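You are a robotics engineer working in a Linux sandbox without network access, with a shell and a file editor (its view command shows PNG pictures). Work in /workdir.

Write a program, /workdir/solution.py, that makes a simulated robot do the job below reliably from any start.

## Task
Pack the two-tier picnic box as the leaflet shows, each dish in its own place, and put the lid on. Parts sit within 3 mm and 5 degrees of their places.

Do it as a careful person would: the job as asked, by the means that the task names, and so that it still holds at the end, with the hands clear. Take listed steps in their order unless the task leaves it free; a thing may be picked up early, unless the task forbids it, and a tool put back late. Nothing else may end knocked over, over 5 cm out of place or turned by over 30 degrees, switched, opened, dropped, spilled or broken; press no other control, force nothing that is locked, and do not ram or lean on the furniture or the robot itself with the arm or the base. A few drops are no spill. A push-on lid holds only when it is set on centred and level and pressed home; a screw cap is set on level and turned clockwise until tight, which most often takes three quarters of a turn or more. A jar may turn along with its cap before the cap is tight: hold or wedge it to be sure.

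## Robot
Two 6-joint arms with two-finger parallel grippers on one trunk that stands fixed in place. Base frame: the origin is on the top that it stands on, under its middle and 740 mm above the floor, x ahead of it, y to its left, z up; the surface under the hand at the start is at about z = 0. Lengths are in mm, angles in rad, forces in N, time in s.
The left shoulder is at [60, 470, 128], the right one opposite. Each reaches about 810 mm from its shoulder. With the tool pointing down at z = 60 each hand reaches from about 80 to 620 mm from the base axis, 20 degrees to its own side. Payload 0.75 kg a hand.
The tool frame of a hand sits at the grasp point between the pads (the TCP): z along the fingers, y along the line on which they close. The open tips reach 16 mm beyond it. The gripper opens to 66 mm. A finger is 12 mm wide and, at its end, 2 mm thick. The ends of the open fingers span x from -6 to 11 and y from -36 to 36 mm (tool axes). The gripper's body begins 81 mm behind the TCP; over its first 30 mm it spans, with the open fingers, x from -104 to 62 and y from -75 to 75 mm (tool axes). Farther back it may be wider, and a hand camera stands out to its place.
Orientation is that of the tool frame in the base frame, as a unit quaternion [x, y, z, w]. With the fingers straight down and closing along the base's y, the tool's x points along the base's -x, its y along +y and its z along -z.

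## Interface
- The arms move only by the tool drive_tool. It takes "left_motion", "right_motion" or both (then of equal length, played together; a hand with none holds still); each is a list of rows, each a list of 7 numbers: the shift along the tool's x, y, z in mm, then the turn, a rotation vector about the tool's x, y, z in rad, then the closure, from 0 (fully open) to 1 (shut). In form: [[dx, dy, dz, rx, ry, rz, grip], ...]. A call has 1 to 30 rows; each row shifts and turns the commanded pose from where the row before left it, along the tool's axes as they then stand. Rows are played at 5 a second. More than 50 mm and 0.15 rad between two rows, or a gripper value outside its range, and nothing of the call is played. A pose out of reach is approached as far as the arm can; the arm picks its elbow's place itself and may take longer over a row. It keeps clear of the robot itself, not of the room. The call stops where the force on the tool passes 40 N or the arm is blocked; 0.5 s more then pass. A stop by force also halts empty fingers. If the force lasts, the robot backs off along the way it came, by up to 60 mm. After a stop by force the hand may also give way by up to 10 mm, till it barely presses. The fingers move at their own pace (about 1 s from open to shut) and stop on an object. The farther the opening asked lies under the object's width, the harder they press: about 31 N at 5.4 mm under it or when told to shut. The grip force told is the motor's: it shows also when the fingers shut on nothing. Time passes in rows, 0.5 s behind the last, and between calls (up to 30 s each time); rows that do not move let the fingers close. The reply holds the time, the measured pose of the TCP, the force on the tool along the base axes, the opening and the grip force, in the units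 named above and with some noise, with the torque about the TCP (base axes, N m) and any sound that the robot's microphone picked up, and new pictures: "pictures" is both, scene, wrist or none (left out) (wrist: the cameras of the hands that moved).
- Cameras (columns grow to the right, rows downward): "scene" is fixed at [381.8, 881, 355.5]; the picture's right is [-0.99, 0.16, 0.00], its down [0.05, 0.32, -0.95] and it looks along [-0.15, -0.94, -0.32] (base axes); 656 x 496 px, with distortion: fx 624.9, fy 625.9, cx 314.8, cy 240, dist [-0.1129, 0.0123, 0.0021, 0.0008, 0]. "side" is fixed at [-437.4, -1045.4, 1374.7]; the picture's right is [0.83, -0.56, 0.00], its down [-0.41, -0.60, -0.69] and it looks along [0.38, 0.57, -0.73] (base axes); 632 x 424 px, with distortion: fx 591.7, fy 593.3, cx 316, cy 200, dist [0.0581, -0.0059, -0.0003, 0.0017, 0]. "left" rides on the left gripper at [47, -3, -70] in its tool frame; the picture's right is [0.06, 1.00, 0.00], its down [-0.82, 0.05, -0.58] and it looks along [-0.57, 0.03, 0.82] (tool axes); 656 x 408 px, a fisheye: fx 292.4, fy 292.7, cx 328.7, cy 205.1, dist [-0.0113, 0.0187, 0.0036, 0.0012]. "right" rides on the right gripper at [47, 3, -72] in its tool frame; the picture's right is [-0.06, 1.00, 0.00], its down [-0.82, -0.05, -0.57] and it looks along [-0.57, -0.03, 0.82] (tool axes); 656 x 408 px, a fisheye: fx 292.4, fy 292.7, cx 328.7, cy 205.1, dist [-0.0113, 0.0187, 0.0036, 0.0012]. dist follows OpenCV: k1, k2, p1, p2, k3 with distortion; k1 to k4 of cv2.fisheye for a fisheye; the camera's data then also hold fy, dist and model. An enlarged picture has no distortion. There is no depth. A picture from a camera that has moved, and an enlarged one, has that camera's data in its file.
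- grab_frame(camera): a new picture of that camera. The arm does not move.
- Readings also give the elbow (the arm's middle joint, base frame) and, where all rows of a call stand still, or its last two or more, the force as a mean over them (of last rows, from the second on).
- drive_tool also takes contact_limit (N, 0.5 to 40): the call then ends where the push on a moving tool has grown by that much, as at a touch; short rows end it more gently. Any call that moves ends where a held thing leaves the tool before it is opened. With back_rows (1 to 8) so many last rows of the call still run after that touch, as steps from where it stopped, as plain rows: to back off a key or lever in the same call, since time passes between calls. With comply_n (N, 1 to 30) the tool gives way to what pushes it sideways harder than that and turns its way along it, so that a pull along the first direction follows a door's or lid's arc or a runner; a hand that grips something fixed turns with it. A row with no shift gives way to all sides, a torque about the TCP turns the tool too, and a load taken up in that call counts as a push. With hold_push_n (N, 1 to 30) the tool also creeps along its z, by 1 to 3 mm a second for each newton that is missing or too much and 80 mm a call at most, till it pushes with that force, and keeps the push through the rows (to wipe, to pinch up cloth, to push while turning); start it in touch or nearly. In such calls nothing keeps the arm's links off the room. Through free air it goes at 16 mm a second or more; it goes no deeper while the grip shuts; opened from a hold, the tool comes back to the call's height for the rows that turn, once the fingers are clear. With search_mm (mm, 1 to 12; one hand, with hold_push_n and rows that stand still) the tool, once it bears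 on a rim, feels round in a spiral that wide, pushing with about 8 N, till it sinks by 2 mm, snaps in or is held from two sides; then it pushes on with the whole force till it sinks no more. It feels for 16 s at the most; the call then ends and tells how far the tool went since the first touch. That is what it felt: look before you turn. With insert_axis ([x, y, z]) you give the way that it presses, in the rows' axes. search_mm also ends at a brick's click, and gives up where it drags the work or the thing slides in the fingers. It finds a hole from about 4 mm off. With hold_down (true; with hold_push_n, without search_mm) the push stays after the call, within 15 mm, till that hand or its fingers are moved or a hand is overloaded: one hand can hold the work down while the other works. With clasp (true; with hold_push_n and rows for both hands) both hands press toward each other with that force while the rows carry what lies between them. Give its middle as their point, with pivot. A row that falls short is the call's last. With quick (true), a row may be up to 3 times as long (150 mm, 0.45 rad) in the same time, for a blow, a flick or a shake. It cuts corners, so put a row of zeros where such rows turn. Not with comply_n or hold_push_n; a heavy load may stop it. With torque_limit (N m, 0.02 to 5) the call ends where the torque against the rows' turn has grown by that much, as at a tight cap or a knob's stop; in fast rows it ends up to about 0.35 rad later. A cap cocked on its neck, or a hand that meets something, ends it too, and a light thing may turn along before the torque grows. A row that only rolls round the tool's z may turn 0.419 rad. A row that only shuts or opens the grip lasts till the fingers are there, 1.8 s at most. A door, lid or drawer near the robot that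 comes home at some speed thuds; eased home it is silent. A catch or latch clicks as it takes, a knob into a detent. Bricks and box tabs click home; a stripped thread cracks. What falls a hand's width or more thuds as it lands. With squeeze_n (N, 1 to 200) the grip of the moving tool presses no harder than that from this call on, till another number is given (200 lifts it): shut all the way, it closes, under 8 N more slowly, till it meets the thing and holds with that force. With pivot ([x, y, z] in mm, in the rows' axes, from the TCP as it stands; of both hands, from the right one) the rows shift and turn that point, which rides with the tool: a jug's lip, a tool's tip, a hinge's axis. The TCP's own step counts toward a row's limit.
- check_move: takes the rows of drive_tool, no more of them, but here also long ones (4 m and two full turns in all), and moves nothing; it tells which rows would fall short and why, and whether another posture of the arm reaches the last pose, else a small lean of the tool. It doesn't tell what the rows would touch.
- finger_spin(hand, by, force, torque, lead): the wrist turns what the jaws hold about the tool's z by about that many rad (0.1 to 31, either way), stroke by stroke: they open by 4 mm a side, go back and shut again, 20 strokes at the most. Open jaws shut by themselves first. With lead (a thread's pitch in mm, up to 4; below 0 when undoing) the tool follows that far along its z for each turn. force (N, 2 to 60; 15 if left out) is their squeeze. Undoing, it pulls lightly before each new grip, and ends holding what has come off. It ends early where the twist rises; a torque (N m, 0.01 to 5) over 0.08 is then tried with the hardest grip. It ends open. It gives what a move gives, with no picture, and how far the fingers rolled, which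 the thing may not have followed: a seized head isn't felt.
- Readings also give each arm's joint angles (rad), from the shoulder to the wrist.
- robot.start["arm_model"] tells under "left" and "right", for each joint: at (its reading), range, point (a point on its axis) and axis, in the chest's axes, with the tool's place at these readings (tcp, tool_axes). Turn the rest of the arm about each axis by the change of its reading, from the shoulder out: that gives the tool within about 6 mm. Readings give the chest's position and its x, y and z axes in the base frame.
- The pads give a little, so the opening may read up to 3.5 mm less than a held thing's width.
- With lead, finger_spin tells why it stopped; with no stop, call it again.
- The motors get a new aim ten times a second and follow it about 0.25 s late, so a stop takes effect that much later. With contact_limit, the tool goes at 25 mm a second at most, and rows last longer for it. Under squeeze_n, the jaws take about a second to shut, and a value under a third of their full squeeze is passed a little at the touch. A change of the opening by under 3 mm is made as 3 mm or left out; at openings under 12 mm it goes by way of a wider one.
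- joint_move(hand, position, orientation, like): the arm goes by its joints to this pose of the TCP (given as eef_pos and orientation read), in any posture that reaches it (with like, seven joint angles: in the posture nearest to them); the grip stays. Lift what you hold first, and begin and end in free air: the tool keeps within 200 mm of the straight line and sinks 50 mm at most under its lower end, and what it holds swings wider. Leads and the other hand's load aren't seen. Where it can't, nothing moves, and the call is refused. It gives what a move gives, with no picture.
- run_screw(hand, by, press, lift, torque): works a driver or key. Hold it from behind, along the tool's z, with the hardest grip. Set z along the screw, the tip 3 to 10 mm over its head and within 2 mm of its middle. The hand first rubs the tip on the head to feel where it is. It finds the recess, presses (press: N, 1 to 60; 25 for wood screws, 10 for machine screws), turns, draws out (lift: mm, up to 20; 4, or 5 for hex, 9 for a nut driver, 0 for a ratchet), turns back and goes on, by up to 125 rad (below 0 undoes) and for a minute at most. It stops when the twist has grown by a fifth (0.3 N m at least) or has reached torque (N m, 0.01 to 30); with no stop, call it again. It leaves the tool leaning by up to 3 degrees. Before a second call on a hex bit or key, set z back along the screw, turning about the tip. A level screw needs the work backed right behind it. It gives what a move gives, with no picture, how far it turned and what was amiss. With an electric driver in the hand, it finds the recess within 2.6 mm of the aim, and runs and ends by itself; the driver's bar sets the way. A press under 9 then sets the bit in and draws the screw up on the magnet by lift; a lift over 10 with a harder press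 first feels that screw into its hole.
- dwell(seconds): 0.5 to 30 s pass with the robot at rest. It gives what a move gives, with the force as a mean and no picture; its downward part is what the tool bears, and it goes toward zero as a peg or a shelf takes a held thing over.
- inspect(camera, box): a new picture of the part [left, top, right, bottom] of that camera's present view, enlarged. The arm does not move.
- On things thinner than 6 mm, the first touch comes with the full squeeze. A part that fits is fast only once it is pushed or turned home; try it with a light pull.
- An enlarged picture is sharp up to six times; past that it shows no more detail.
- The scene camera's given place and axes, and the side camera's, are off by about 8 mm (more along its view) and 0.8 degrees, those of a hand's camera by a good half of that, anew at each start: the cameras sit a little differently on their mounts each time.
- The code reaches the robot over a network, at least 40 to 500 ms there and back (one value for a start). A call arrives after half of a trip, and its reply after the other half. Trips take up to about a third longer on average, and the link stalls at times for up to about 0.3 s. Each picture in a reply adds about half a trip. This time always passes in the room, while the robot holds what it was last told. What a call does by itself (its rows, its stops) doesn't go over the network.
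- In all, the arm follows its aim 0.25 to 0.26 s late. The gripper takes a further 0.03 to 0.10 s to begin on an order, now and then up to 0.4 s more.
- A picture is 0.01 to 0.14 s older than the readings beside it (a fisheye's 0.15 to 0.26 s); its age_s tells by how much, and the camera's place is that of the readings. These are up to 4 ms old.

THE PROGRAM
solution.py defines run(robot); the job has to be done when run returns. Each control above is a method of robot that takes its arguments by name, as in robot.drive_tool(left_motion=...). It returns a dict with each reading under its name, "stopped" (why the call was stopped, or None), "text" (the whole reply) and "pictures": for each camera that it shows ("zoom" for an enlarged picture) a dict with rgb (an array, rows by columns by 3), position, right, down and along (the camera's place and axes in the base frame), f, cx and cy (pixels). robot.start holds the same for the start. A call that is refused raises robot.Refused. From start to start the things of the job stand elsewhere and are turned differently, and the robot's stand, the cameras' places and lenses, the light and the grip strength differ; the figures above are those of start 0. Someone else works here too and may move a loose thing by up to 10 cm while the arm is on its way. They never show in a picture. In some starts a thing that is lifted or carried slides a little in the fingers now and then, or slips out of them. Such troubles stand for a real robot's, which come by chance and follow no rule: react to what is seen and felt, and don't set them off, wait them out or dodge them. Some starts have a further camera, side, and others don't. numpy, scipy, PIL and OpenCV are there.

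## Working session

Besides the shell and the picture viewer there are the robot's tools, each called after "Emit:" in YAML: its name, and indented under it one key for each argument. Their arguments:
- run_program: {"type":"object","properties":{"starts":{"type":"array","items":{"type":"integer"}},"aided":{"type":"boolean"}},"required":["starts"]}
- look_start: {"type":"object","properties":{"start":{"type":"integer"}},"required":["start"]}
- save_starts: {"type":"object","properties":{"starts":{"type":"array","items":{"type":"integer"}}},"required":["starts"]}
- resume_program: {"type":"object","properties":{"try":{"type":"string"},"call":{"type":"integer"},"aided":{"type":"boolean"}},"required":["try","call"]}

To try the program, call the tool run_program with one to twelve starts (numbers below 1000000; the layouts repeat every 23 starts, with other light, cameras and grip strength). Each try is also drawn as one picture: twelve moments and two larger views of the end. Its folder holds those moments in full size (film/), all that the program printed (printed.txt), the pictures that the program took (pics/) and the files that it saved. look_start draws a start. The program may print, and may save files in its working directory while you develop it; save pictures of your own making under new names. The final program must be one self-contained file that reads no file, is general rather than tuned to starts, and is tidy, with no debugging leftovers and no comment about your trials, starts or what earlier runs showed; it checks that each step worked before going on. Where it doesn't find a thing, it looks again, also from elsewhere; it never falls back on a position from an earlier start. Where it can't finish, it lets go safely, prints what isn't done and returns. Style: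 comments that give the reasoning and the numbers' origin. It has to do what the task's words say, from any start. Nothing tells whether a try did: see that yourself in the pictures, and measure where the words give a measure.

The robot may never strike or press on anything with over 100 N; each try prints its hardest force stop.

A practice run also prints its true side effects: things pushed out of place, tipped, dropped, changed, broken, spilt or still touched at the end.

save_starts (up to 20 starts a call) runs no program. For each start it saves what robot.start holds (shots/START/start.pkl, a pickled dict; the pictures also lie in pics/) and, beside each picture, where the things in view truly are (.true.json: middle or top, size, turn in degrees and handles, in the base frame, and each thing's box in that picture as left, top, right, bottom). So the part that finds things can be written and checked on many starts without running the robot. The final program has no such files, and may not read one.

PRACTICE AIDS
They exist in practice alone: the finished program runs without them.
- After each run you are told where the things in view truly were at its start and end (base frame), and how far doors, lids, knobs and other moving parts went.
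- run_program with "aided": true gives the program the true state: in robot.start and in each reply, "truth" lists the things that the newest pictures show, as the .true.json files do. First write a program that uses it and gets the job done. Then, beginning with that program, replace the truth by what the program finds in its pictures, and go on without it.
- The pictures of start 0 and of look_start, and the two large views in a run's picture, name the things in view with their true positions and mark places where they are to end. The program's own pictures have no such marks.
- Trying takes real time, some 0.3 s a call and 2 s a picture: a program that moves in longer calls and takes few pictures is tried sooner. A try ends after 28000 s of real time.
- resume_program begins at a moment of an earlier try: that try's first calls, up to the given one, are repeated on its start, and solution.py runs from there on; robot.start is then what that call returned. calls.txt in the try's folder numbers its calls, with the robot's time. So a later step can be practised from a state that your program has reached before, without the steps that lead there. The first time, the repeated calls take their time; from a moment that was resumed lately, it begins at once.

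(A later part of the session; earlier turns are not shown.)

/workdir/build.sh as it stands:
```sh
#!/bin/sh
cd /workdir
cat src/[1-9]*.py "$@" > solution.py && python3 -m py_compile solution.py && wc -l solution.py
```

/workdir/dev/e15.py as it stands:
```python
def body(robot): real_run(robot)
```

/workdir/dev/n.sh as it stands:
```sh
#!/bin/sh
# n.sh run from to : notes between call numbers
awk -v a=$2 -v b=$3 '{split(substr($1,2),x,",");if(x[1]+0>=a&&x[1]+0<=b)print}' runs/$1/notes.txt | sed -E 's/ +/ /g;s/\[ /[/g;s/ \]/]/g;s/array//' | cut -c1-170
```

Emit:
resume_program:
  try: "042_start33"
  call: 296
  aided: true

```text
start 33: the program ran to its end; ended at 696 s after 56 calls; force stops 0; side effects: none; picture: runs/044_start33/film.png
truly, at the start (base frame, mm): red tier middle [351.0, -260.0, 29.0], turned -109.0 degrees; black lid middle [81.0, 236.0, 21.0], turned -88.0 degrees; long gold divider middle [143.0, 11.0, 25.0], turned -77.0 degrees; short gold divider middle [182.0, 20.0, 25.0], turned -77.0 degrees; green divider middle [104.0, 3.0, 25.0], turned -77.0 degrees; black bean cup middle [180.0, -157.0, 17.0], turned 72.0 degrees; green bean cup middle [87.0, -213.0, 17.0], turned 61.0 degrees; potato salad cup middle [192.0, -286.0, 17.0], turned 100.0 degrees; carrot salad cup middle [98.0, -303.0, 17.0], turned 129.0 degrees; rice barrel middle [310.0, 238.0, 19.0], turned -89.0 degrees; rice barrel middle [314.0, 313.0, 19.0], turned -96.0 degrees; rice barrel middle [318.0, 388.0, 19.0], turned -91.0 degrees; sushi roll middle [388.0, 213.0, 18.0], turned 87.0 degrees; sushi roll middle [392.0, 277.0, 18.0], turned 157.0 degrees; sushi roll middle [395.0, 341.0, 18.0], turned -133.0 degrees; sushi roll middle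 [398.0, 405.0, 18.0], turned -63.0 degrees
truly, at the end (base frame, mm): red tier middle [339.0, 0.0, 75.0], turned -90.0 degrees; black lid middle [81.0, 236.0, 21.0], turned -88.0 degrees; green divider middle [339.0, 0.0, 76.0], turned -90.0 degrees; rice barrel middle [300.0, -57.0, 72.0], turned -89.0 degrees; rice barrel middle [314.0, 313.0, 19.0], turned -96.0 degrees; rice barrel middle [318.0, 388.0, 19.0], turned -91.0 degrees; sushi roll middle [388.0, 213.0, 18.0], turned 87.0 degrees; sushi roll middle [392.0, 277.0, 18.0], turned 157.0 degrees; sushi roll middle [395.0, 341.0, 18.0], turned -133.0 degrees; sushi roll middle [398.0, 405.0, 18.0], turned -63.0 degrees; steel rice tray middle [351.0, 311.0, 6.0], turned -93.0 degrees
rice barrel: neither arm had a grasp that takes it to its place
rice barrel: neither arm had a grasp that takes it to its place
```

```bash
cd /workdir && dev/n.sh 044_start33 0 999 | cut -c1-150 | head -60
```

```text
[301,v2] box from above 273 1.0 [-0.2 -0.7 -0.3 -0.5 0.3 -0.2]
[301,v2] drag left [304. 78. 88.] [-0. -18. 0.] [0.6, inf]
[308,v2] press 0.0 [0.1 0.1 -0.6]
[309,v2] press 1.5 [0.1 0.1 0.7]
[310,v2] press 3.0 [0.2 0. 1.9]
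[311,v2] press 4.5 [0.3 -0.2 3.3]
[312,v2] dragged [0.9 1.1 4.3]
[314,v2] TROUBLE neither arm had a grasp that takes it to its place
[317,v3] box from above 277 1.0 [0.3 0.1 -0.1 0. 0. 0.]
[317,v3] drag left [305. 64. 88.] [9. -16. 0.] [0.0, inf]
[324,v3] press 0.0 [-0.7 0.4 0.2]
[325,v3] press 1.5 [-0.5 0.3 1.7]
[326,v3] press 3.0 [0. -0.3 2.9]
[327,v3] dragged [-0.7 0.4 2.6]
[329,v3] TROUBLE neither arm had a grasp that takes it to its place
[332,v4] box from above 274 1.0 [0. -0. -0.1 -0. 0. -0.]
[333,v4] plan rice barrel R 14.7 (0, 20, 14, ([0.4, 8.])) -1 0
[335,v5] box 224 0.98 [-0.7 0.2 0.8 0.3 -0.2 0.]
[335,v5] sight 39 0.7 err[1. 0.5 0.4 0.2]
[337,v5] at grasp [0.3 0.5]
[338,v5] width 30.0 4.5
[341,v6] in hand 22 0.42 [-0. 0.7 -0.2 -0.2 1.7 0.] err[1.2 0.5 -0.9 -0.5]
[341,v6] box 136 0.96 [-0.1 0.6 -0.2 0.2 0.4 0.2]
[347,v6] down [-0.5 1.6 1. 0.3 0.1 0.2]
[351,v7] box 212 0.94 [1.7 -0.3 -0.1 0.1 0.4 0.2]
[351,v7] sight 38 0.7 err[1.8 0. -0.1 0.6]
[351,v7] result [-0.9 1.2 -0.4 -0.6 0.5 1.3]
```

```bash
cd /workdir && cp -r src /tmp/src_045 && ./build.sh dev/rec.py dev/e15.py
```

```text
2059 solution.py
```

Emit:
run_program:
  starts: [65,66,67,68,69,70,71,72,73,74,75,76]
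  aided: true

```text
start 65: the program ran to its end; ended at 892 s after 528 calls; force stops 0; side effects: none; picture: runs/045_start65/film.png
truly, at the start (base frame, mm): red tier middle [338.0, -237.0, 29.0], turned -97.0 degrees; black lid middle [157.0, 231.0, 21.0], turned -95.0 degrees; long gold divider middle [150.0, -18.0, 25.0], turned -109.0 degrees; short gold divider middle [188.0, -31.0, 25.0], turned -109.0 degrees; green divider middle [112.0, -5.0, 25.0], turned -109.0 degrees; black bean cup middle [191.0, -161.0, 17.0], turned 96.0 degrees; green bean cup middle [188.0, -316.0, 17.0], turned 104.0 degrees; potato salad cup middle [107.0, -159.0, 17.0], turned 80.0 degrees; carrot salad cup middle [194.0, -446.0, 17.0], turned 82.0 degrees; rice barrel middle [318.0, 240.0, 19.0], turned -83.0 degrees; rice barrel middle [314.0, 315.0, 19.0], turned -90.0 degrees; rice barrel middle [309.0, 390.0, 19.0], turned -85.0 degrees; sushi roll middle [398.0, 224.0, 18.0], turned 93.0 degrees; sushi roll middle [395.0, 288.0, 18.0], turned 163.0 degrees; sushi roll middle [391.0, 352.0, 18.0], turned -127.0 degrees; sushi roll middle [387.0, 416.0, 18.0], turned -57.0 degrees
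truly, at the end (base frame, mm): red tier middle [339.0, 1.0, 75.0], turned -90.0 degrees; black lid middle [339.0, 1.0, 119.0], turned -90.0 degrees; long gold divider middle [339.0, 1.0, 24.0], turned -90.0 degrees; short gold divider middle [339.0, 1.0, 24.0], turned 180.0 degrees; green divider middle [339.0, 2.0, 76.0], turned -90.0 degrees; black bean cup middle [303.0, 48.0, 22.0], turned 37.0 degrees; green bean cup middle [300.0, -46.0, 22.0], turned 107.0 degrees; potato salad cup middle [377.0, 47.0, 22.0], turned 25.0 degrees; carrot salad cup middle [377.0, -46.0, 22.0], turned 82.0 degrees; rice barrel middle [301.0, -56.0, 72.0], turned -90.0 degrees; rice barrel middle [302.0, 1.0, 72.0], turned -92.0 degrees; rice barrel middle [301.0, 60.0, 72.0], turned -90.0 degrees; sushi roll middle [376.0, -63.0, 71.0], turned -155.0 degrees; sushi roll middle [377.0, -21.0, 71.0], turned 170.0 degrees; sushi roll middle [376.0, 24.0, 71.0], turned -172.0 degrees; sushi roll middle [377.0, 68.0, 71.0], turned -135.0 degrees
The box is packed and its lid is on.

start 66: the program ran to its end; ended at 1786 s after 1009 calls; force stops 0; side effects: none; picture: runs/045_start66/film.png
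truly, at the start (base frame, mm): red tier middle [356.0, -239.0, 29.0], turned -99.0 degrees; black lid middle [92.0, 252.0, 21.0], turned -105.0 degrees; long gold divider middle [163.0, 10.0, 25.0], turned -93.0 degrees; short gold divider middle [203.0, 8.0, 25.0], turned -93.0 degrees; green divider middle [123.0, 13.0, 25.0], turned -93.0 degrees; black bean cup middle [142.0, -161.0, 17.0], turned 67.0 degrees; green bean cup middle [121.0, -250.0, 17.0], turned 79.0 degrees; potato salad cup middle [207.0, -264.0, 17.0], turned 114.0 degrees; carrot salad cup middle [261.0, -411.0, 17.0], turned 88.0 degrees; rice barrel middle [338.0, 214.0, 19.0], turned -74.0 degrees; rice barrel middle [323.0, 287.0, 19.0], turned -81.0 degrees; rice barrel middle [307.0, 360.0, 19.0], turned -76.0 degrees; sushi roll middle [420.0, 210.0, 18.0], turned 102.0 degrees; sushi roll middle [407.0, 272.0, 18.0], turned 172.0 degrees; sushi roll middle [394.0, 335.0, 18.0], turned -118.0 degrees; sushi roll middle [380.0, 397.0, 18.0], turned -48.0 degrees
truly, at the end (base frame, mm): red tier middle [340.0, 1.0, 75.0], turned -90.0 degrees; black lid middle [340.0, 1.0, 119.0], turned -90.0 degrees; long gold divider middle [339.0, 0.0, 24.0], turned -90.0 degrees; short gold divider middle [339.0, 0.0, 24.0], turned 180.0 degrees; green divider middle [340.0, 1.0, 76.0], turned -90.0 degrees; black bean cup middle [303.0, 47.0, 22.0], turned -3.0 degrees; green bean cup middle [303.0, -47.0, 22.0], turned 35.0 degrees; potato salad cup middle [377.0, 48.0, 22.0], turned 108.0 degrees; rice barrel middle [302.0, -58.0, 72.0], turned -90.0 degrees; rice barrel middle [302.0, 1.0, 72.0], turned -90.0 degrees; rice barrel middle [301.0, 58.0, 72.0], turned -93.0 degrees; sushi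 roll middle [377.0, -65.0, 71.0], turned -163.0 degrees; sushi roll middle [377.0, -21.0, 71.0], turned -180.0 degrees; sushi roll middle [377.0, 24.0, 71.0], turned -125.0 degrees; sushi roll middle [377.0, 68.0, 71.0], turned -120.0 degrees; steel rice tray middle [359.0, 295.0, 6.0], turned -78.0 degrees
short gold divider: the right arm was stopped: stopped in row 5 (right hand): the held thing left the tool; the commanded pose is now the measured one
short gold divider: it is not where it was
short gold divider: it is not where it was
short gold divider: it is not where it was
short gold divider: it is not where it was
short gold divider: it is not where it was
short gold divider: it is not where it was
short gold divider: it is not where it was
short gold divider: it is not where it was
black bean cup: the right arm was stopped: stopped in row 4 (right hand): the held thing left the tool; the commanded pose is now the measured one
rice barrel: the right arm was stopped: stopped in row 9 (right hand): the held thing left the tool; the commanded pose is now the measured one
The box is packed and its lid is on.

start 67: the program ran to its end; ended at 1177 s after 586 calls; force stops 0; side effects: none; picture: runs/045_start67/film.png
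truly, at the start (base frame, mm): red tier middle [366.0, -284.0, 29.0], turned -95.0 degrees; black lid middle [129.0, 218.0, 21.0], turned -91.0 degrees; long gold divider middle [132.0, 3.0, 25.0], turned -97.0 degrees; short gold divider middle [172.0, -2.0, 25.0], turned -97.0 degrees; green divider middle [92.0, 8.0, 25.0], turned -97.0 degrees; black bean cup middle [199.0, -154.0, 17.0], turned 92.0 degrees; green bean cup middle [213.0, -325.0, 17.0], turned 77.0 degrees; potato salad cup middle [172.0, -250.0, 17.0], turned 95.0 degrees; carrot salad cup middle [207.0, -434.0, 17.0], turned 104.0 degrees; rice barrel middle [349.0, 204.0, 19.0], turned -86.0 degrees; rice barrel middle [349.0, 279.0, 19.0], turned -93.0 degrees; rice barrel middle [349.0, 354.0, 19.0], turned -88.0 degrees; sushi roll middle [428.0, 183.0, 18.0], turned 90.0 degrees; sushi roll middle [428.0, 247.0, 18.0], turned 160.0 degrees; sushi roll middle [428.0, 311.0, 18.0], turned -130.0 degrees; sushi roll middle [428.0, 375.0, 18.0], turned -60.0 degrees
truly, at the end (base frame, mm): red tier middle [340.0, 2.0, 75.0], turned -90.0 degrees; black lid middle [340.0, 2.0, 119.0], turned -90.0 degrees; long gold divider middle [339.0, 1.0, 24.0], turned -90.0 degrees; short gold divider middle [339.0, 1.0, 24.0], turned 180.0 degrees; green divider middle [340.0, 2.0, 76.0], turned -90.0 degrees; black bean cup middle [302.0, 50.0, 22.0], turned 47.0 degrees; green bean cup middle [303.0, -46.0, 22.0], turned 86.0 degrees; potato salad cup middle [378.0, 49.0, 22.0], turned 32.0 degrees; carrot salad cup middle [377.0, -45.0, 22.0], turned 97.0 degrees; rice barrel middle [302.0, -57.0, 72.0], turned -90.0 degrees; rice barrel middle [301.0, 2.0, 72.0], turned -90.0 degrees;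 rice barrel middle [302.0, 61.0, 72.0], turned -90.0 degrees; sushi roll middle [377.0, -65.0, 71.0], turned -172.0 degrees; sushi roll middle [376.0, -19.0, 71.0], turned 175.0 degrees; sushi roll middle [377.0, 24.0, 71.0], turned -167.0 degrees; sushi roll middle [377.0, 67.0, 71.0], turned -135.0 degrees
potato salad cup: the right arm was stopped: stopped in row 5 (right hand): the held thing left the tool; the commanded pose is now the measured one
green bean cup: the right arm was stopped: stopped in row 7 (right hand): the held thing left the tool; the commanded pose is now the measured one
The box is packed and its lid is on.

start 68: the program ran to its end; ended at 973 s after 518 calls; force stops 0; side effects: none; picture: runs/045_start68/film.png
truly, at the start (base frame, mm): red tier middle [360.0, -263.0, 29.0], turned -118.0 degrees; black lid middle [145.0, 210.0, 21.0], turned -89.0 degrees; long gold divider middle [173.0, -22.0, 25.0], turned -106.0 degrees; short gold divider middle [212.0, -32.0, 25.0], turned -106.0 degrees; green divider middle [135.0, -11.0, 25.0], turned -106.0 degrees; black bean cup middle [172.0, -170.0, 17.0], turned 87.0 degrees; green bean cup middle [117.0, -303.0, 17.0], turned 109.0 degrees; potato salad cup middle [86.0, -160.0, 17.0], turned 65.0 degrees; carrot salad cup middle [327.0, -465.0, 17.0], turned 115.0 degrees; rice barrel middle [344.0, 207.0, 19.0], turned -77.0 degrees; rice barrel middle [332.0, 282.0, 19.0], turned -84.0 degrees; rice barrel middle [321.0, 356.0, 19.0], turned -79.0 degrees; sushi roll middle [425.0, 199.0, 18.0], turned 99.0 degrees; sushi roll middle [416.0, 262.0, 18.0], turned 169.0 degrees; sushi roll middle [406.0, 325.0, 18.0], turned -121.0 degrees; sushi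 roll middle [396.0, 389.0, 18.0], turned -51.0 degrees
truly, at the end (base frame, mm): red tier middle [360.0, -263.0, 29.0], turned -118.0 degrees; black lid middle [145.0, 210.0, 21.0], turned -89.0 degrees; long gold divider middle [155.0, -20.0, 18.0], turned -106.0 degrees; short gold divider middle [212.0, -32.0, 25.0], turned -106.0 degrees; green divider middle [135.0, -11.0, 25.0], turned -106.0 degrees; black bean cup middle [172.0, -170.0, 17.0], turned 87.0 degrees; green bean cup middle [117.0, -303.0, 17.0], turned 109.0 degrees; potato salad cup middle [86.0, -160.0, 17.0], turned 65.0 degrees; carrot salad cup middle [327.0, -465.0, 17.0], turned 115.0 degrees; rice barrel middle [344.0, 207.0, 19.0], turned -77.0 degrees; rice barrel middle [332.0, 282.0, 19.0], turned -84.0 degrees; rice barrel middle [321.0, 356.0, 19.0], turned -79.0 degrees; sushi roll middle [425.0, 199.0, 18.0], turned 99.0 degrees; sushi roll middle [416.0, 262.0, 18.0], turned 169.0 degrees; sushi roll middle [406.0, 325.0, 18.0], turned -121.0 degrees; sushi roll middle [396.0, 389.0, 18.0], turned -51.0 degrees
long gold divider: the right arm was stopped: stopped in row 7 (right hand): the held thing left the tool; the commanded pose is now the measured one
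long gold divider: it is not to be seen
long gold divider: it is not to be seen
long gold divider: it is not to be seen
long gold divider: it is not to be seen
long gold divider: it is not to be seen
long gold divider: it is not to be seen
long gold divider: it is not to be seen
long gold divider: it is not to be seen
long gold divider: it is not to be seen
Not done: the long gold divider is not in its place. Still to pack: rice barrel, rice barrel, rice barrel, sushi roll, sushi roll, sushi roll, sushi roll, lid, long gold divider, short gold divider, green divider, potato salad cup, carrot salad cup, black bean cup, green bean cup, red tier.

start 69: the program ran to its end; ended at 981 s after 579 calls; force stops 0; side effects: none; picture: runs/045_start69/film.png
truly, at the start (base frame, mm): red tier middle [366.0, -277.0, 29.0], turned -76.0 degrees; black lid middle [63.0, 236.0, 21.0], turned -79.0 degrees; long gold divider middle [145.0, -9.0, 25.0], turned -109.0 degrees; short gold divider middle [183.0, -22.0, 25.0], turned -109.0 degrees; green divider middle [107.0, 4.0, 25.0], turned -109.0 degrees; black bean cup middle [200.0, -158.0, 17.0], turned 83.0 degrees; green bean cup middle [166.0, -318.0, 17.0], turned 89.0 degrees; potato salad cup middle [132.0, -236.0, 17.0], turned 77.0 degrees; carrot salad cup middle [220.0, -440.0, 17.0], turned 90.0 degrees; rice barrel middle [317.0, 223.0, 19.0], turned -90.0 degrees; rice barrel middle [321.0, 298.0, 19.0], turned -97.0 degrees; rice barrel middle [326.0, 373.0, 19.0], turned -92.0 degrees; sushi roll middle [394.0, 197.0, 18.0], turned 86.0 degrees; sushi roll middle [398.0, 261.0, 18.0], turned 156.0 degrees; sushi roll middle [402.0, 325.0, 18.0], turned -134.0 degrees; sushi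 roll middle [406.0, 389.0, 18.0], turned -64.0 degrees
truly, at the end (base frame, mm): red tier middle [339.0, 1.0, 75.0], turned -91.0 degrees; black lid middle [339.0, 0.0, 119.0], turned -91.0 degrees; long gold divider middle [338.0, 1.0, 24.0], turned -90.0 degrees; short gold divider middle [338.0, 1.0, 24.0], turned 180.0 degrees; green divider middle [339.0, 0.0, 76.0], turned -91.0 degrees; black bean cup middle [302.0, 50.0, 22.0], turned 19.0 degrees; green bean cup middle [302.0, -45.0, 22.0], turned 58.0 degrees; potato salad cup middle [378.0, 49.0, 22.0], turned 22.0 degrees; carrot salad cup middle [376.0, -47.0, 22.0], turned 87.0 degrees; rice barrel middle [299.0, -57.0, 72.0], turned -91.0 degrees; rice barrel middle [299.0, 0.0, 72.0], turned -90.0 degrees; rice barrel middle [303.0, 58.0, 72.0], turned -90.0 degrees; sushi roll middle [376.0, -65.0, 71.0], turned -158.0 degrees; sushi roll middle [378.0, -22.0, 71.0], turned 169.0 degrees; sushi roll middle [377.0, 22.0, 71.0], turned -173.0 degrees; sushi roll middle [377.0, 67.0, 71.0], turned -140.0 degrees
The box is packed and its lid is on.

start 70: the program ran to its end; ended at 971 s after 535 calls; force stops 0; side effects: none; picture: runs/045_start70/film.png
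truly, at the start (base frame, mm): red tier middle [371.0, -274.0, 29.0], turned -79.0 degrees; black lid middle [67.0, 245.0, 21.0], turned -91.0 degrees; long gold divider middle [162.0, 37.0, 25.0], turned -77.0 degrees; short gold divider middle [201.0, 46.0, 25.0], turned -77.0 degrees; green divider middle [123.0, 28.0, 25.0], turned -77.0 degrees; black bean cup middle [206.0, -164.0, 17.0], turned 85.0 degrees; green bean cup middle [125.0, -272.0, 17.0], turned 71.0 degrees; potato salad cup middle [93.0, -124.0, 17.0], turned 115.0 degrees; carrot salad cup middle [210.0, -316.0, 17.0], turned 114.0 degrees; rice barrel middle [300.0, 196.0, 19.0], turned -94.0 degrees; rice barrel middle [311.0, 270.0, 19.0], turned -101.0 degrees; rice barrel middle [322.0, 345.0, 19.0], turned -96.0 degrees; sushi roll middle [376.0, 164.0, 18.0], turned 82.0 degrees; sushi roll middle [385.0, 227.0, 18.0], turned 152.0 degrees; sushi roll middle [394.0, 291.0, 18.0], turned -138.0 degrees; sushi roll middle [403.0, 354.0, 18.0], turned -68.0 degrees
truly, at the end (base frame, mm): red tier middle [339.0, 0.0, 75.0], turned -90.0 degrees; black lid middle [339.0, 0.0, 119.0], turned -90.0 degrees; long gold divider middle [340.0, 1.0, 24.0], turned -90.0 degrees; short gold divider middle [340.0, 0.0, 24.0], turned 180.0 degrees; green divider middle [340.0, 0.0, 76.0], turned -90.0 degrees; black bean cup middle [303.0, 47.0, 22.0], turned 32.0 degrees; green bean cup middle [303.0, -47.0, 22.0], turned 26.0 degrees; potato salad cup middle [378.0, 48.0, 22.0], turned 55.0 degrees; carrot salad cup middle [379.0, -47.0, 22.0], turned 68.0 degrees; rice barrel middle [301.0, -59.0, 72.0], turned -90.0 degrees; rice barrel middle [300.0, 0.0, 72.0], turned -90.0 degrees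; rice barrel middle [300.0, 59.0, 72.0], turned -90.0 degrees; sushi roll middle [379.0, -66.0, 71.0], turned -151.0 degrees; sushi roll middle [378.0, -22.0, 71.0], turned 174.0 degrees; sushi roll middle [377.0, 23.0, 71.0], turned -168.0 degrees; sushi roll middle [377.0, 66.0, 71.0], turned -138.0 degrees
rice barrel: the left arm was stopped: stopped in row 7 (left hand): the held thing left the tool; the commanded pose is now the measured one
lid: the left arm was stopped: stopped in row 6 (left hand): the held thing left the tool; the commanded pose is now the measured one
The box is packed and its lid is on.

start 71: the program ran to its end; ended at 1285 s after 763 calls; force stops 0; side effects: none; picture: runs/045_start71/film.png
truly, at the start (base frame, mm): red tier middle [380.0, -249.0, 29.0], turned -79.0 degrees; black lid middle [148.0, 251.0, 21.0], turned -102.0 degrees; long gold divider middle [136.0, 12.0, 25.0], turned -115.0 degrees; short gold divider middle [172.0, -5.0, 25.0], turned -115.0 degrees; green divider middle [100.0, 29.0, 25.0], turned -115.0 degrees; black bean cup middle [208.0, -119.0, 17.0], turned 97.0 degrees; green bean cup middle [225.0, -323.0, 17.0], turned 94.0 degrees; potato salad cup middle [126.0, -198.0, 17.0], turned 102.0 degrees; carrot salad cup middle [78.0, -320.0, 17.0], turned 73.0 degrees; rice barrel middle [353.0, 231.0, 19.0], turned -86.0 degrees; rice barrel middle [353.0, 306.0, 19.0], turned -93.0 degrees; rice barrel middle [353.0, 381.0, 19.0], turned -88.0 degrees; sushi roll middle [432.0, 211.0, 18.0], turned 90.0 degrees; sushi roll middle [432.0, 275.0, 18.0], turned 160.0 degrees; sushi roll middle [432.0, 339.0, 18.0], turned -130.0 degrees; sushi roll middle [432.0,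 403.0, 18.0], turned -60.0 degrees
truly, at the end (base frame, mm): red tier middle [339.0, -1.0, 75.0], turned -90.0 degrees; black lid middle [339.0, -2.0, 119.0], turned -90.0 degrees; long gold divider middle [339.0, -1.0, 24.0], turned -90.0 degrees; short gold divider middle [339.0, -1.0, 24.0], turned -180.0 degrees; green divider middle [340.0, -2.0, 76.0], turned -90.0 degrees; black bean cup middle [302.0, 47.0, 22.0], turned 44.0 degrees; green bean cup middle [302.0, -48.0, 22.0], turned 79.0 degrees; potato salad cup middle [376.0, 47.0, 22.0], turned 51.0 degrees; carrot salad cup middle [377.0, -49.0, 22.0], turned -2.0 degrees; rice barrel middle [301.0, -61.0, 72.0], turned -90.0 degrees; rice barrel middle [300.0, -2.0, 72.0], turned -90.0 degrees; rice barrel middle [301.0, 56.0, 72.0], turned -90.0 degrees; sushi roll middle [377.0, -67.0, 71.0], turned -157.0 degrees; sushi roll middle [376.0, -24.0, 71.0], turned 144.0 degrees; sushi roll middle [378.0, 22.0, 71.0], turned -166.0 degrees; sushi roll middle [376.0, 65.0, 71.0], turned -142.0 degrees
rice barrel: the left arm was stopped: stopped in row 4 (left hand): the held thing left the tool; the commanded pose is now the measured one
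The box is packed and its lid is on.

start 72: the program ran to its end; ended at 952 s after 561 calls; force stops 0; side effects: none; picture: runs/045_start72/film.png
truly, at the start (base frame, mm): red tier middle [381.0, -231.0, 29.0], turned -101.0 degrees; black lid middle [113.0, 244.0, 21.0], turned -90.0 degrees; long gold divider middle [165.0, -8.0, 25.0], turned -94.0 degrees; short gold divider middle [205.0, -11.0, 25.0], turned -94.0 degrees; green divider middle [125.0, -5.0, 25.0], turned -94.0 degrees; black bean cup middle [225.0, -170.0, 17.0], turned 91.0 degrees; green bean cup middle [209.0, -318.0, 17.0], turned 86.0 degrees; potato salad cup middle [102.0, -194.0, 17.0], turned 116.0 degrees; carrot salad cup middle [307.0, -461.0, 17.0], turned 86.0 degrees; rice barrel middle [332.0, 196.0, 19.0], turned -82.0 degrees; rice barrel middle [328.0, 270.0, 19.0], turned -89.0 degrees; rice barrel middle [323.0, 345.0, 19.0], turned -84.0 degrees; sushi roll middle [413.0, 180.0, 18.0], turned 94.0 degrees; sushi roll middle [409.0, 244.0, 18.0], turned 164.0 degrees; sushi roll middle [404.0, 307.0, 18.0], turned -126.0 degrees; sushi roll middle [400.0, 371.0, 18.0], turned -56.0 degrees
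truly, at the end (base frame, mm): red tier middle [339.0, 0.0, 75.0], turned -90.0 degrees; black lid middle [339.0, 0.0, 119.0], turned -90.0 degrees; long gold divider middle [339.0, 0.0, 24.0], turned -90.0 degrees; short gold divider middle [338.0, 0.0, 24.0], turned 180.0 degrees; green divider middle [339.0, 1.0, 76.0], turned -90.0 degrees; black bean cup middle [301.0, 48.0, 22.0], turned 38.0 degrees; green bean cup middle [302.0, -48.0, 22.0], turned 70.0 degrees; potato salad cup middle [377.0, 46.0, 22.0], turned 48.0 degrees; carrot salad cup middle [377.0, -47.0, 22.0], turned 85.0 degrees; rice barrel middle [302.0, -57.0, 72.0], turned -90.0 degrees; rice barrel middle [300.0, 0.0, 72.0], turned -90.0 degrees; rice barrel middle [299.0, 59.0, 72.0], turned -90.0 degrees; sushi roll middle [376.0, -67.0, 71.0], turned -147.0 degrees; sushi roll middle [376.0, -22.0, 71.0], turned 178.0 degrees; sushi roll middle [376.0, 22.0, 71.0], turned -126.0 degrees; sushi roll middle [377.0, 67.0, 71.0], turned -133.0 degrees
green divider: it is not where it was
The box is packed and its lid is on.

start 73: the program ran to its end; ended at 910 s after 560 calls; force stops 0; side effects: none; picture: runs/045_start73/film.png
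truly, at the start (base frame, mm): red tier middle [355.0, -272.0, 29.0], turned -69.0 degrees; black lid middle [146.0, 251.0, 21.0], turned -93.0 degrees; long gold divider middle [161.0, 27.0, 25.0], turned -73.0 degrees; short gold divider middle [199.0, 38.0, 25.0], turned -73.0 degrees; green divider middle [123.0, 15.0, 25.0], turned -73.0 degrees; black bean cup middle [196.0, -145.0, 17.0], turned 123.0 degrees; green bean cup middle [158.0, -327.0, 17.0], turned 93.0 degrees; potato salad cup middle [98.0, -171.0, 17.0], turned 114.0 degrees; carrot salad cup middle [327.0, -468.0, 17.0], turned 94.0 degrees; rice barrel middle [333.0, 215.0, 19.0], turned -76.0 degrees; rice barrel middle [320.0, 288.0, 19.0], turned -83.0 degrees; rice barrel middle [306.0, 362.0, 19.0], turned -78.0 degrees; sushi roll middle [415.0, 209.0, 18.0], turned 100.0 degrees; sushi roll middle [403.0, 271.0, 18.0], turned 170.0 degrees; sushi roll middle [392.0, 334.0, 18.0], turned -120.0 degrees; sushi roll middle [380.0, 397.0, 18.0], turned -50.0 degrees
truly, at the end (base frame, mm): red tier middle [339.0, 0.0, 75.0], turned -90.0 degrees; black lid middle [339.0, 0.0, 119.0], turned -90.0 degrees; long gold divider middle [339.0, 0.0, 24.0], turned -90.0 degrees; short gold divider middle [339.0, 0.0, 24.0], turned 180.0 degrees; green divider middle [339.0, 0.0, 76.0], turned -90.0 degrees; black bean cup middle [301.0, 48.0, 22.0], turned 60.0 degrees; green bean cup middle [300.0, -48.0, 22.0], turned 63.0 degrees; potato salad cup middle [378.0, 47.0, 22.0], turned 55.0 degrees; carrot salad cup middle [375.0, -47.0, 22.0], turned 94.0 degrees; rice barrel middle [301.0, -59.0, 72.0], turned -90.0 degrees; rice barrel middle [302.0, -1.0, 72.0], turned -91.0 degrees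; rice barrel middle [301.0, 57.0, 72.0], turned -90.0 degrees; sushi roll middle [376.0, -67.0, 71.0], turned -146.0 degrees; sushi roll middle [378.0, -22.0, 71.0], turned 177.0 degrees; sushi roll middle [377.0, 21.0, 71.0], turned -128.0 degrees; sushi roll middle [378.0, 65.0, 71.0], turned -125.0 degrees
The box is packed and its lid is on.

start 74: the program ran to its end; ended at 955 s after 484 calls; force stops 0; side effects: none; picture: runs/045_start74/film.png
truly, at the start (base frame, mm): red tier middle [349.0, -257.0, 29.0], turned -75.0 degrees; black lid middle [122.0, 248.0, 21.0], turned -99.0 degrees; long gold divider middle [175.0, 25.0, 25.0], turned -97.0 degrees; short gold divider middle [215.0, 20.0, 25.0], turned -97.0 degrees; green divider middle [136.0, 30.0, 25.0], turned -97.0 degrees; black bean cup middle [136.0, -159.0, 17.0], turned 122.0 degrees; green bean cup middle [107.0, -275.0, 17.0], turned 62.0 degrees; potato salad cup middle [184.0, -282.0, 17.0], turned 90.0 degrees; carrot salad cup middle [248.0, -457.0, 17.0], turned 64.0 degrees; rice barrel middle [306.0, 248.0, 19.0], turned -92.0 degrees; rice barrel middle [314.0, 322.0, 19.0], turned -99.0 degrees; rice barrel middle [322.0, 397.0, 19.0], turned -94.0 degrees; sushi roll middle [382.0, 218.0, 18.0], turned 84.0 degrees; sushi roll middle [389.0, 281.0, 18.0], turned 154.0 degrees; sushi roll middle [396.0, 345.0, 18.0], turned -136.0 degrees; sushi roll middle [403.0, 409.0, 18.0], turned -66.0 degrees
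truly, at the end (base frame, mm): red tier middle [340.0, 2.0, 75.0], turned -90.0 degrees; black lid middle [340.0, 2.0, 120.0], turned -90.0 degrees; long gold divider middle [339.0, 1.0, 24.0], turned -90.0 degrees; short gold divider middle [339.0, 1.0, 24.0], turned 180.0 degrees; green divider middle [340.0, 2.0, 76.0], turned -90.0 degrees; black bean cup middle [302.0, 48.0, 22.0], turned 55.0 degrees; green bean cup middle [302.0, -47.0, 22.0], turned 17.0 degrees; potato salad cup middle [378.0, 48.0, 22.0], turned 89.0 degrees; carrot salad cup middle [377.0, -47.0, 22.0], turned 71.0 degrees; rice barrel middle [302.0, -57.0, 72.0], turned -90.0 degrees; rice barrel middle [301.0, 2.0, 72.0], turned -90.0 degrees; rice barrel middle [302.0, 60.0, 72.0], turned -90.0 degrees; sushi roll middle [376.0, -65.0, 71.0], turned -158.0 degrees; sushi roll middle [377.0, -21.0, 71.0], turned 131.0 degrees; sushi roll middle [378.0, 24.0, 71.0], turned -174.0 degrees; sushi roll middle [379.0, 69.0, 71.0], turned -150.0 degrees
The box is packed and its lid is on.

start 75: the program ran to its end; ended at 939 s after 503 calls; force stops 0; side effects: none; picture: runs/045_start75/film.png
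truly, at the start (base frame, mm): red tier middle [388.0, -226.0, 29.0], turned -95.0 degrees; black lid middle [107.0, 244.0, 21.0], turned -61.0 degrees; long gold divider middle [157.0, -25.0, 25.0], turned -108.0 degrees; short gold divider middle [195.0, -37.0, 25.0], turned -108.0 degrees; green divider middle [119.0, -12.0, 25.0], turned -108.0 degrees; black bean cup middle [186.0, -164.0, 17.0], turned 72.0 degrees; green bean cup middle [91.0, -211.0, 17.0], turned 78.0 degrees; potato salad cup middle [216.0, -294.0, 17.0], turned 83.0 degrees; carrot salad cup middle [95.0, -328.0, 17.0], turned 87.0 degrees; rice barrel middle [329.0, 201.0, 19.0], turned -76.0 degrees; rice barrel middle [316.0, 275.0, 19.0], turned -83.0 degrees; rice barrel middle [303.0, 349.0, 19.0], turned -78.0 degrees; sushi roll middle [410.0, 195.0, 18.0], turned 100.0 degrees; sushi roll middle [399.0, 258.0, 18.0], turned 170.0 degrees; sushi roll middle [388.0, 321.0, 18.0], turned -120.0 degrees; sushi roll middle [377.0, 384.0, 18.0], turned -50.0 degrees
truly, at the end (base frame, mm): red tier middle [339.0, 1.0, 75.0], turned -90.0 degrees; black lid middle [338.0, 0.0, 119.0], turned -90.0 degrees; long gold divider middle [339.0, 1.0, 24.0], turned -90.0 degrees; short gold divider middle [339.0, 1.0, 24.0], turned 180.0 degrees; green divider middle [339.0, 1.0, 76.0], turned -90.0 degrees; black bean cup middle [303.0, 48.0, 22.0], turned 14.0 degrees; green bean cup middle [301.0, -47.0, 22.0], turned 24.0 degrees; potato salad cup middle [378.0, 47.0, 22.0], turned 60.0 degrees; carrot salad cup middle [376.0, -47.0, 22.0], turned 18.0 degrees; rice barrel middle [301.0, -58.0, 72.0], turned -91.0 degrees; rice barrel middle [301.0, 0.0, 72.0], turned -90.0 degrees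; rice barrel middle [302.0, 60.0, 72.0], turned -90.0 degrees; sushi roll middle [376.0, -66.0, 71.0], turned -157.0 degrees; sushi roll middle [376.0, -21.0, 71.0], turned 176.0 degrees; sushi roll middle [377.0, 22.0, 71.0], turned -128.0 degrees; sushi roll middle [377.0, 67.0, 71.0], turned -126.0 degrees
The box is packed and its lid is on.

start 76: the program ran to its end; ended at 923 s after 551 calls; force stops 0; side effects: none; picture: runs/045_start76/film.png
truly, at the start (base frame, mm): red tier middle [358.0, -255.0, 29.0], turned -93.0 degrees; black lid middle [114.0, 255.0, 21.0], turned -72.0 degrees; long gold divider middle [171.0, 16.0, 25.0], turned -80.0 degrees; short gold divider middle [211.0, 23.0, 25.0], turned -80.0 degrees; green divider middle [132.0, 9.0, 25.0], turned -80.0 degrees; black bean cup middle [207.0, -138.0, 17.0], turned 109.0 degrees; green bean cup middle [110.0, -222.0, 17.0], turned 120.0 degrees; potato salad cup middle [198.0, -287.0, 17.0], turned 77.0 degrees; carrot salad cup middle [192.0, -383.0, 17.0], turned 106.0 degrees; rice barrel middle [323.0, 214.0, 19.0], turned -88.0 degrees; rice barrel middle [325.0, 288.0, 19.0], turned -95.0 degrees; rice barrel middle [327.0, 363.0, 19.0], turned -90.0 degrees; sushi roll middle [401.0, 190.0, 18.0], turned 88.0 degrees; sushi roll middle [403.0, 254.0, 18.0], turned 158.0 degrees; sushi roll middle [405.0, 318.0, 18.0], turned -132.0 degrees; sushi roll middle [407.0, 382.0, 18.0], turned -62.0 degrees
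truly, at the end (base frame, mm): red tier middle [340.0, 1.0, 75.0], turned -90.0 degrees; black lid middle [340.0, 0.0, 119.0], turned -90.0 degrees; long gold divider middle [339.0, 1.0, 24.0], turned -90.0 degrees; short gold divider middle [339.0, 1.0, 24.0], turned 180.0 degrees; green divider middle [339.0, 1.0, 76.0], turned -90.0 degrees; black bean cup middle [302.0, 49.0, 22.0], turned 49.0 degrees; green bean cup middle [303.0, -47.0, 22.0], turned 76.0 degrees; potato salad cup middle [378.0, 49.0, 22.0], turned 55.0 degrees; carrot salad cup middle [377.0, -47.0, 22.0], turned 86.0 degrees; rice barrel middle [301.0, -59.0, 72.0], turned -90.0 degrees; rice barrel middle [302.0, 1.0, 72.0], turned -90.0 degrees; rice barrel middle [301.0, 58.0, 72.0], turned -90.0 degrees; sushi roll middle [378.0, -65.0, 71.0], turned -156.0 degrees; sushi roll middle [377.0, -21.0, 71.0], turned 173.0 degrees; sushi roll middle [377.0, 24.0, 71.0], turned -169.0 degrees; sushi roll middle [377.0, 68.0, 71.0], turned -136.0 degrees
green bean cup: the right arm was stopped: stopped in row 7 (right hand): the held thing left the tool; the commanded pose is now the measured one
The box is packed and its lid is on.
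```

```bash
cd /workdir; python3 dev/sum.py 045 | grep -v '^p\|^calib' | cut -c1-220; python3 dev/t64.py 045; dev/n.sh 045_start68 40 140 | cut -c1-260 | head -20; echo; dev/n.sh 045_start66 70 330 | cut -c1-200 | grep -v ' box ' | head -70
```

```text
== runs/045_start65
box [339.   1.] -90;0.0 0.0 1.6 0.7 1.6 1.6 0.0 1.0 1.1 0.5 1.1 2.1 0.5 1.1 1.1 0.0 | barrel yaw [-90, -92, -90] tilts []
== runs/045_start66
box [339.   0.] -90;0.0 0.0 0.7 1.6 1.6 1.6 1.4 0.0 1.1 0.5 1.8 0.5 0.5 1.1 1.1 0.0 | barrel yaw [-90, -90, -93] tilts []
  tilted 628 rice barrel [306.0, -24.0, 72.0] 83
  tilted 886 rice barrel [357.0, -241.0, 22.0] 13
== runs/045_start67
box [339.   1.] -90;0.0 0.0 1.6 1.6 1.6 1.6 1.4 0.0 1.1 1.5 1.1 1.1 1.8 0.5 1.1 0.0 | barrel yaw [-90, -90, -90] tilts []
== runs/045_start68
box [183.5 -26. ] -106;29.7 29.1 224.1 401.6 200.4 242.4 299.1 341.7 508.3 455.8 404.8 544.1 503.6 463.7 424.7 528.7 | barrel yaw [-77, -84, -79] tilts [90]
  tilted 55 long gold divider [155.0, -20.0, 18.0] 90
== runs/045_start69
box [338.   1.] -90;0.0 0.0 2.5 0.7 2.1 2.1 1.0 1.0 1.6 3.0 1.7 0.9 1.9 0.4 0.9 1.0 | barrel yaw [-91, -90, -90] tilts []
== runs/045_start70
box [340.    0.5] -90;0.5 0.5 0.5 1.5 1.1 0.5 1.1 1.0 1.1 1.5 1.8 2.5 1.5 1.1 0.5 0.0 | barrel yaw [-90, -90, -90] tilts []
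== runs/045_start71
box [339.  -1.] -90;0.0 0.0 0.7 0.7 0.7 0.7 0.0 1.4 2.1 1.8 1.1 0.5 1.1 1.8 0.5 1.0 | barrel yaw [-90, -90, -90] tilts []
== runs/045_start72
box [338.5   0. ] -90;0.5 0.5 1.8 1.1 0.5 1.1 0.5 1.0 1.1 1.5 2.7 1.1 0.5 0.5 1.1 0.0 | barrel yaw [-90, -90, -90] tilts []
== runs/045_start73
box [339.   0.] -90;0.0 0.0 1.6 1.6 0.7 1.6 0.0 0.0 1.1 1.1 1.1 1.1 1.5 1.1 1.8 0.0 | barrel yaw [-90, -91, -90] tilts []
== runs/045_start74
box [339.   1.] -90;0.0 0.0 1.6 0.7 0.7 0.7 1.4 0.0 1.1 1.5 0.5 1.8 1.1 0.5 1.8 1.0 | barrel yaw [-90, -90, -90] tilts []
== runs/045_start75
box [339.   1.] -90;0.0 0.0 2.1 0.7 1.6 0.7 0.0 0.0 1.1 1.1 1.1 1.1 0.5 1.1 0.5 1.4 | barrel yaw [-91, -90, -90] tilts []
== runs/045_start76
box [339.   1.] -90;0.0 0.0 1.6 0.7 0.7 1.6 1.0 1.0 2.5 0.5 1.8 0.5 0.5 1.1 1.1 1.0 | barrel yaw [-90, -90, -90] tilts []
potato sal -47.5 n11 meas [0.  0.9 0.2] true [0.3 1.2] [0.8 0.7] m-t [-0.2 -0.2] [0.4 0.3] eye [ 23. -62. 156.] [4. 6.] maxtrue 2.5
carrot sal  47.5 n11 meas [0.1 0.3 0.2] true [0.2 0.5] [0.7 0.8] m-t [-0.1 -0.1] [0.4 0.3] eye [ -4. -40. 177.] [2. 7.] maxtrue 2.1
black bean -47.5 n11 meas [0.1 0.4 0.1] true [-0.2  0.5] [0.7 0.7] m-t [ 0.3 -0.1] [0.3 0.5] eye [  4. -64. 156.] [3. 5.] maxtrue 2.1
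green bean  47.5 n11 meas [-0.   0.4  0.1] true [0.  0.5] [0.6 1.1] m-t [-0. -0.] [0.4 0.4] eye [ 15. -35. 178.] [3. 4.] maxtrue 2.1
rice barre    58 n11 meas [ 0.5 -0.3 -0.3] true [ 0.7 -0.7] [0.7 0.5] m-t [-0.2  0.4] [0.4 0.3] eye [ -4. -45. 172.] [3. 4.] maxtrue 2.2
rice barre     0 n11 meas [ 0.4 -0.6 -0.4] true [ 0.5 -0.9] [0.5 1. ] m-t [-0.1  0.3] [0.3 0.4] eye [  2. -44. 167.] [1. 5.] maxtrue 2.8
rice barre   -58 n11 meas [-0.2 -0.5 -0.3] true [ 0.1 -0.8] [0.9 0.9] m-t [-0.3  0.3] [0.3 0.3] eye [  2. -44. 171.] [2. 5.] maxtrue 2.5
sushi roll    66 n11 meas [-0.1  0.1  0.2] true [ 0.3 -0.1] [0.9 0.9] m-t [-0.4  0.2] [0.5 0.3] eye [ 45.  -6. 174.] [4. 5.] maxtrue 2.0
sushi roll    22 n11 meas [-0.4  0.1  0.4] true [-0.1  0. ] [0.6 1. ] m-t [-0.3  0.1] [0.4 0.3] eye [-44. -46. 158.] [5. 4.] maxtrue 1.9
sushi roll   -22 n11 meas [-0.3  0.1  0.3] true [-0.2  0.1] [0.7 0.5] m-t [-0.1  0.1] [0.4 0.3] eye [-39. -42. 166.] [4. 5.] maxtrue 1.4
sushi roll   -66 n11 meas [ 0.4 -0.1 -0.1] true [-0.4  0.2] [0.8 0.8] m-t [ 0.8 -0.3] [0.4 0.5] eye [-43.  -2. 177.] [5. 1.] maxtrue 1.8
[47,v21] seen rice barrel err[-0.2 -0.3 0.5 -0.3]
[47,v21] seen rice barrel err[0.5 -0.5 0.5 -0.3]
[47,v21] seen rice barrel err[0.1 0.3 0.5 -0.1]
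[47,v21] seen sushi roll err[-0.4 -0.8 -0. 0.]
[47,v21] seen sushi roll err[-0.4 0.1 -0.1 0.]
[47,v21] seen sushi roll err[0.1 -0. -0. 0.]
[47,v21] seen sushi roll err[-0.8 0.1 -0.1 0.]
[47,v21] seen lid err[0.2 -0.2 0.2 0.4]
[47,v21] seen long gold divider err[0.5 -0.2 -0.1 0.4]
[47,v21] seen short gold divider err[1.3 -0.5 0.2 0.3]
[47,v21] seen green divider err[-0.5 -0.4 0. 0.4]
[47,v21] seen potato salad cup err[0.4 -0.1 -0. 0.]
[47,v21] seen black bean cup err[0.1 -0.6 -0.1 0.]
[47,v21] seen green bean cup err[1.4 -1.2 -0.1 0.]
[47,v21] seen red tier err[1.7 -1.6 -0.9 0.4]
[47,v21] seen carrot salad cup err[0.4 -0.7 0. 0.]
[47,v21] STATE ready 47
[48,v21] plan long gold divider R 1.1 (-24, 0, 15, ([53. , 25.1])) 74 89
[50,v22] sight 83 0.95 err[0.8 1.5 -0.1 0.4]
[53,v22] at grasp [1.3 0.4]

[72,v27] seen 182 0.82 [0. -1.1 -0.3 -1.9 -0.4 0.1] err[1.9 -0.1 0.7 0.1]
[72,v27] result [-0. 1.1 -0.3 1.9 0.4 0.1]
[72,v27] STATE long gold divider 0 72
[74,v27] plan short gold divider R 1.6 (-24, 0, 15, ([10.4, 38.9])) 87 1
[76,v28] sight 88 0.76 err[0.6 1.3 0.2 0.]
[79,v28] at grasp [1.1 0.4]
[80,v28] width 3.0 26.9
[81,v28] TROUBLE the right arm was stopped: stopped in row 5 (right hand): the held thing left the tool; the commanded pose is now the measured one
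[89,v31] fallen? [(23, 0.2, ([159., 42., 11.]), -0.1), (22, 0.19, array([162., 41., 12.]), 0.6), (23, 0.2, array([161., 41., 12.]), -0.6), (7, 0.06, array([67., 208., 44.
[93,v34] fallen? [(40, 0.47, ([130., 43., 19.]), 0.0), (42, 0.51, array([127., 43., 10.]), 0.6), (39, 0.48, array([128., 43., 14.]), -0.6), (11, 0.09, array([170., -6., 3
[108,v39] plan short gold divider R 1.6 (-24, 0, 15, ([10.4, 38.3])) 87 1
[110,v40] TROUBLE it is not where it was
[114,v43] fallen? [(38, 0.33, ([129., -15., 14.]), -0.0), (36, 0.31, array([128., -16., 17.]), 0.6), (17, 0.15, array([130., -15., 12.]), -0.6), (8, 0.07, array([67., 208
[118,v46] fallen? [(41, 0.48, ([130., 42., 18.]), -0.1), (42, 0.53, array([127., 43., 10.]), 0.6), (40, 0.51, array([128., 43., 14.]), -0.6), (23, 0.27, array([155., 39.,
[133,v51] plan short gold divider R 1.6 (-24, 0, 15, ([10.4, 38.5])) 87 1
[135,v52] TROUBLE it is not where it was
[139,v55] fallen? [(21, 0.18, ([131., 25., 12.]), -0.0), (22, 0.19, array([126., 25., 11.]), 0.6), (21, 0.18, array([130., 25., 12.]), -0.6), (7, 0.06, array([66., 207., 
[143,v58] fallen? [(21, 0.25, ([129., 25., 12.]), 0.0), (3, 0.03, array([131., 23., 12.]), 0.6), (21, 0.24, array([128., 24., 14.]), -0.6), (23, 0.27, array([156., 39., 3
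[158,v63] plan short gold divider R 1.6 (-24, 0, 15, ([10.4, 38.4])) 87 1
[160,v64] TROUBLE it is not where it was
[164,v67] fallen? [(37, 0.32, ([132., 43., 17.]), 0.1), (17, 0.15, array([136., 44., 29.]), 0.6), (37, 0.32, array([132., 44., 19.]), -0.5), (7, 0.06, array([66., 207., 4
[168,v70] fallen? [(21, 0.26, ([129., 29., 12.]), 0.0), (1, 0.01, array([135., 28., 13.]), 0.6), (20, 0.24, array([128., 29., 14.]), -0.6), (24, 0.29, array([154., 40., 3
[183,v75] plan short gold divider R 1.6 (-24, 0, 15, ([10.4, 38.8])) 87 1
[185,v76] TROUBLE it is not where it was
[189,v79] fallen? [(37, 0.32, ([132., 43., 17.]), 0.0), (18, 0.16, array([135., 44., 29.]), 0.6), (37, 0.32, array([132., 44., 19.]), -0.5), (7, 0.06, array([69., 205., 4
[193,v82] fallen? [(21, 0.25, ([129., 25., 12.]), 0.0), (1, 0.01, array([134., 24., 13.]), 0.6), (20, 0.23, array([127., 25., 14.]), -0.6), (23, 0.27, array([155., 39., 3
[208,v87] plan short gold divider R 1.6 (-24, 0, 15, ([10.4, 38.9])) 87 1
[210,v88] TROUBLE it is not where it was
[214,v91] fallen? [(6, 0.05, ([158., 25., 12.]), 0.0), (5, 0.04, array([160., 25., 12.]), 0.6), (6, 0.05, array([161., 25., 12.]), -0.6), (7, 0.07, array([68., 204., 42.]
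[218,v94] fallen? [(40, 0.48, ([130., 43., 17.]), 0.0), (42, 0.53, array([127., 43., 10.]), 0.6), (39, 0.49, array([128., 43., 14.]), -0.6), (17, 0.15, array([169., -3., 
[233,v99] plan short gold divider R 1.6 (-24, 0, 15, ([10.4, 38.3])) 87 1
[235,v100] TROUBLE it is not where it was
[239,v103] fallen? [(37, 0.32, ([129., -15., 12.]), 0.0), (48, 0.41, array([135., -16., 13.]), 0.6), (36, 0.31, array([129., -16., 17.]), -0.6), (8, 0.07, array([67., 208
[243,v106] fallen? [(42, 0.51, ([130., 42., 21.]), -0.0), (41, 0.52, array([127., 43., 10.]), 0.6), (39, 0.5, array([128., 43., 14.]), -0.6), (23, 0.27, array([155., 39.,
[258,v111] plan short gold divider R 1.6 (-24, 0, 15, ([10.4, 38.6])) 87 1
[260,v112] TROUBLE it is not where it was
[264,v115] fallen? [(5, 0.05, ([158., 25., 12.]), -0.0), (6, 0.05, array([160., 25., 12.]), 0.6), (6, 0.05, array([160., 25., 12.]), -0.6), (7, 0.06, array([66., 207., 43
[268,v118] fallen? [(21, 0.25, ([129., 27., 12.]), 0.0), (3, 0.03, array([131., 25., 12.]), 0.6), (21, 0.24, array([128., 27., 14.]), -0.6), (13, 0.11, array([178., 30., 
[283,v123] plan short gold divider R 1.6 (-24, 0, 15, ([10.4, 38.7])) 87 1
[285,v124] TROUBLE it is not where it was
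[289,v127] fallen? [(34, 0.29, ([129., -14., 12.]), 0.0), (36, 0.31, array([128., -16., 17.]), 0.6), (17, 0.15, array([130., -14., 11.]), -0.6), (17, 0.15, array([65., 20
[293,v130] fallen? [(21, 0.24, ([129., 27., 12.]), 0.0), (2, 0.02, array([134., 26., 13.]), 0.6), (21, 0.24, array([127., 27., 14.]), -0.6), (23, 0.26, array([156., 39., 
[308,v135] plan short gold divider R 1.6 (-24, 0, 15, ([10.4, 38.7])) 87 1
[310,v136] sight 71 0.61 err[0.9 0.4 0.1 -0.4]
[314,v136] at grasp [1.1 0.6]
[315,v136] width 3.0 26.2
[327,v140] down [0.4 -0.9 29.6 -0.1 -0.1 0.2] [1.4, 0.7, 2.1]
[328,v140] down [0.2 -0.2 18.1 -0.1 -0. 0.1] [1.6, 0.1, 1.0]
[329,v140] down [0.2 -0.6 7.6 -0. -0.2 0.] [2.4, 1.4, 2.0]
[330,v140] down [-0.2 -0.9 0.4 0.1 -0.3 -0.] [-0.7, -2.7, 4.6]
```

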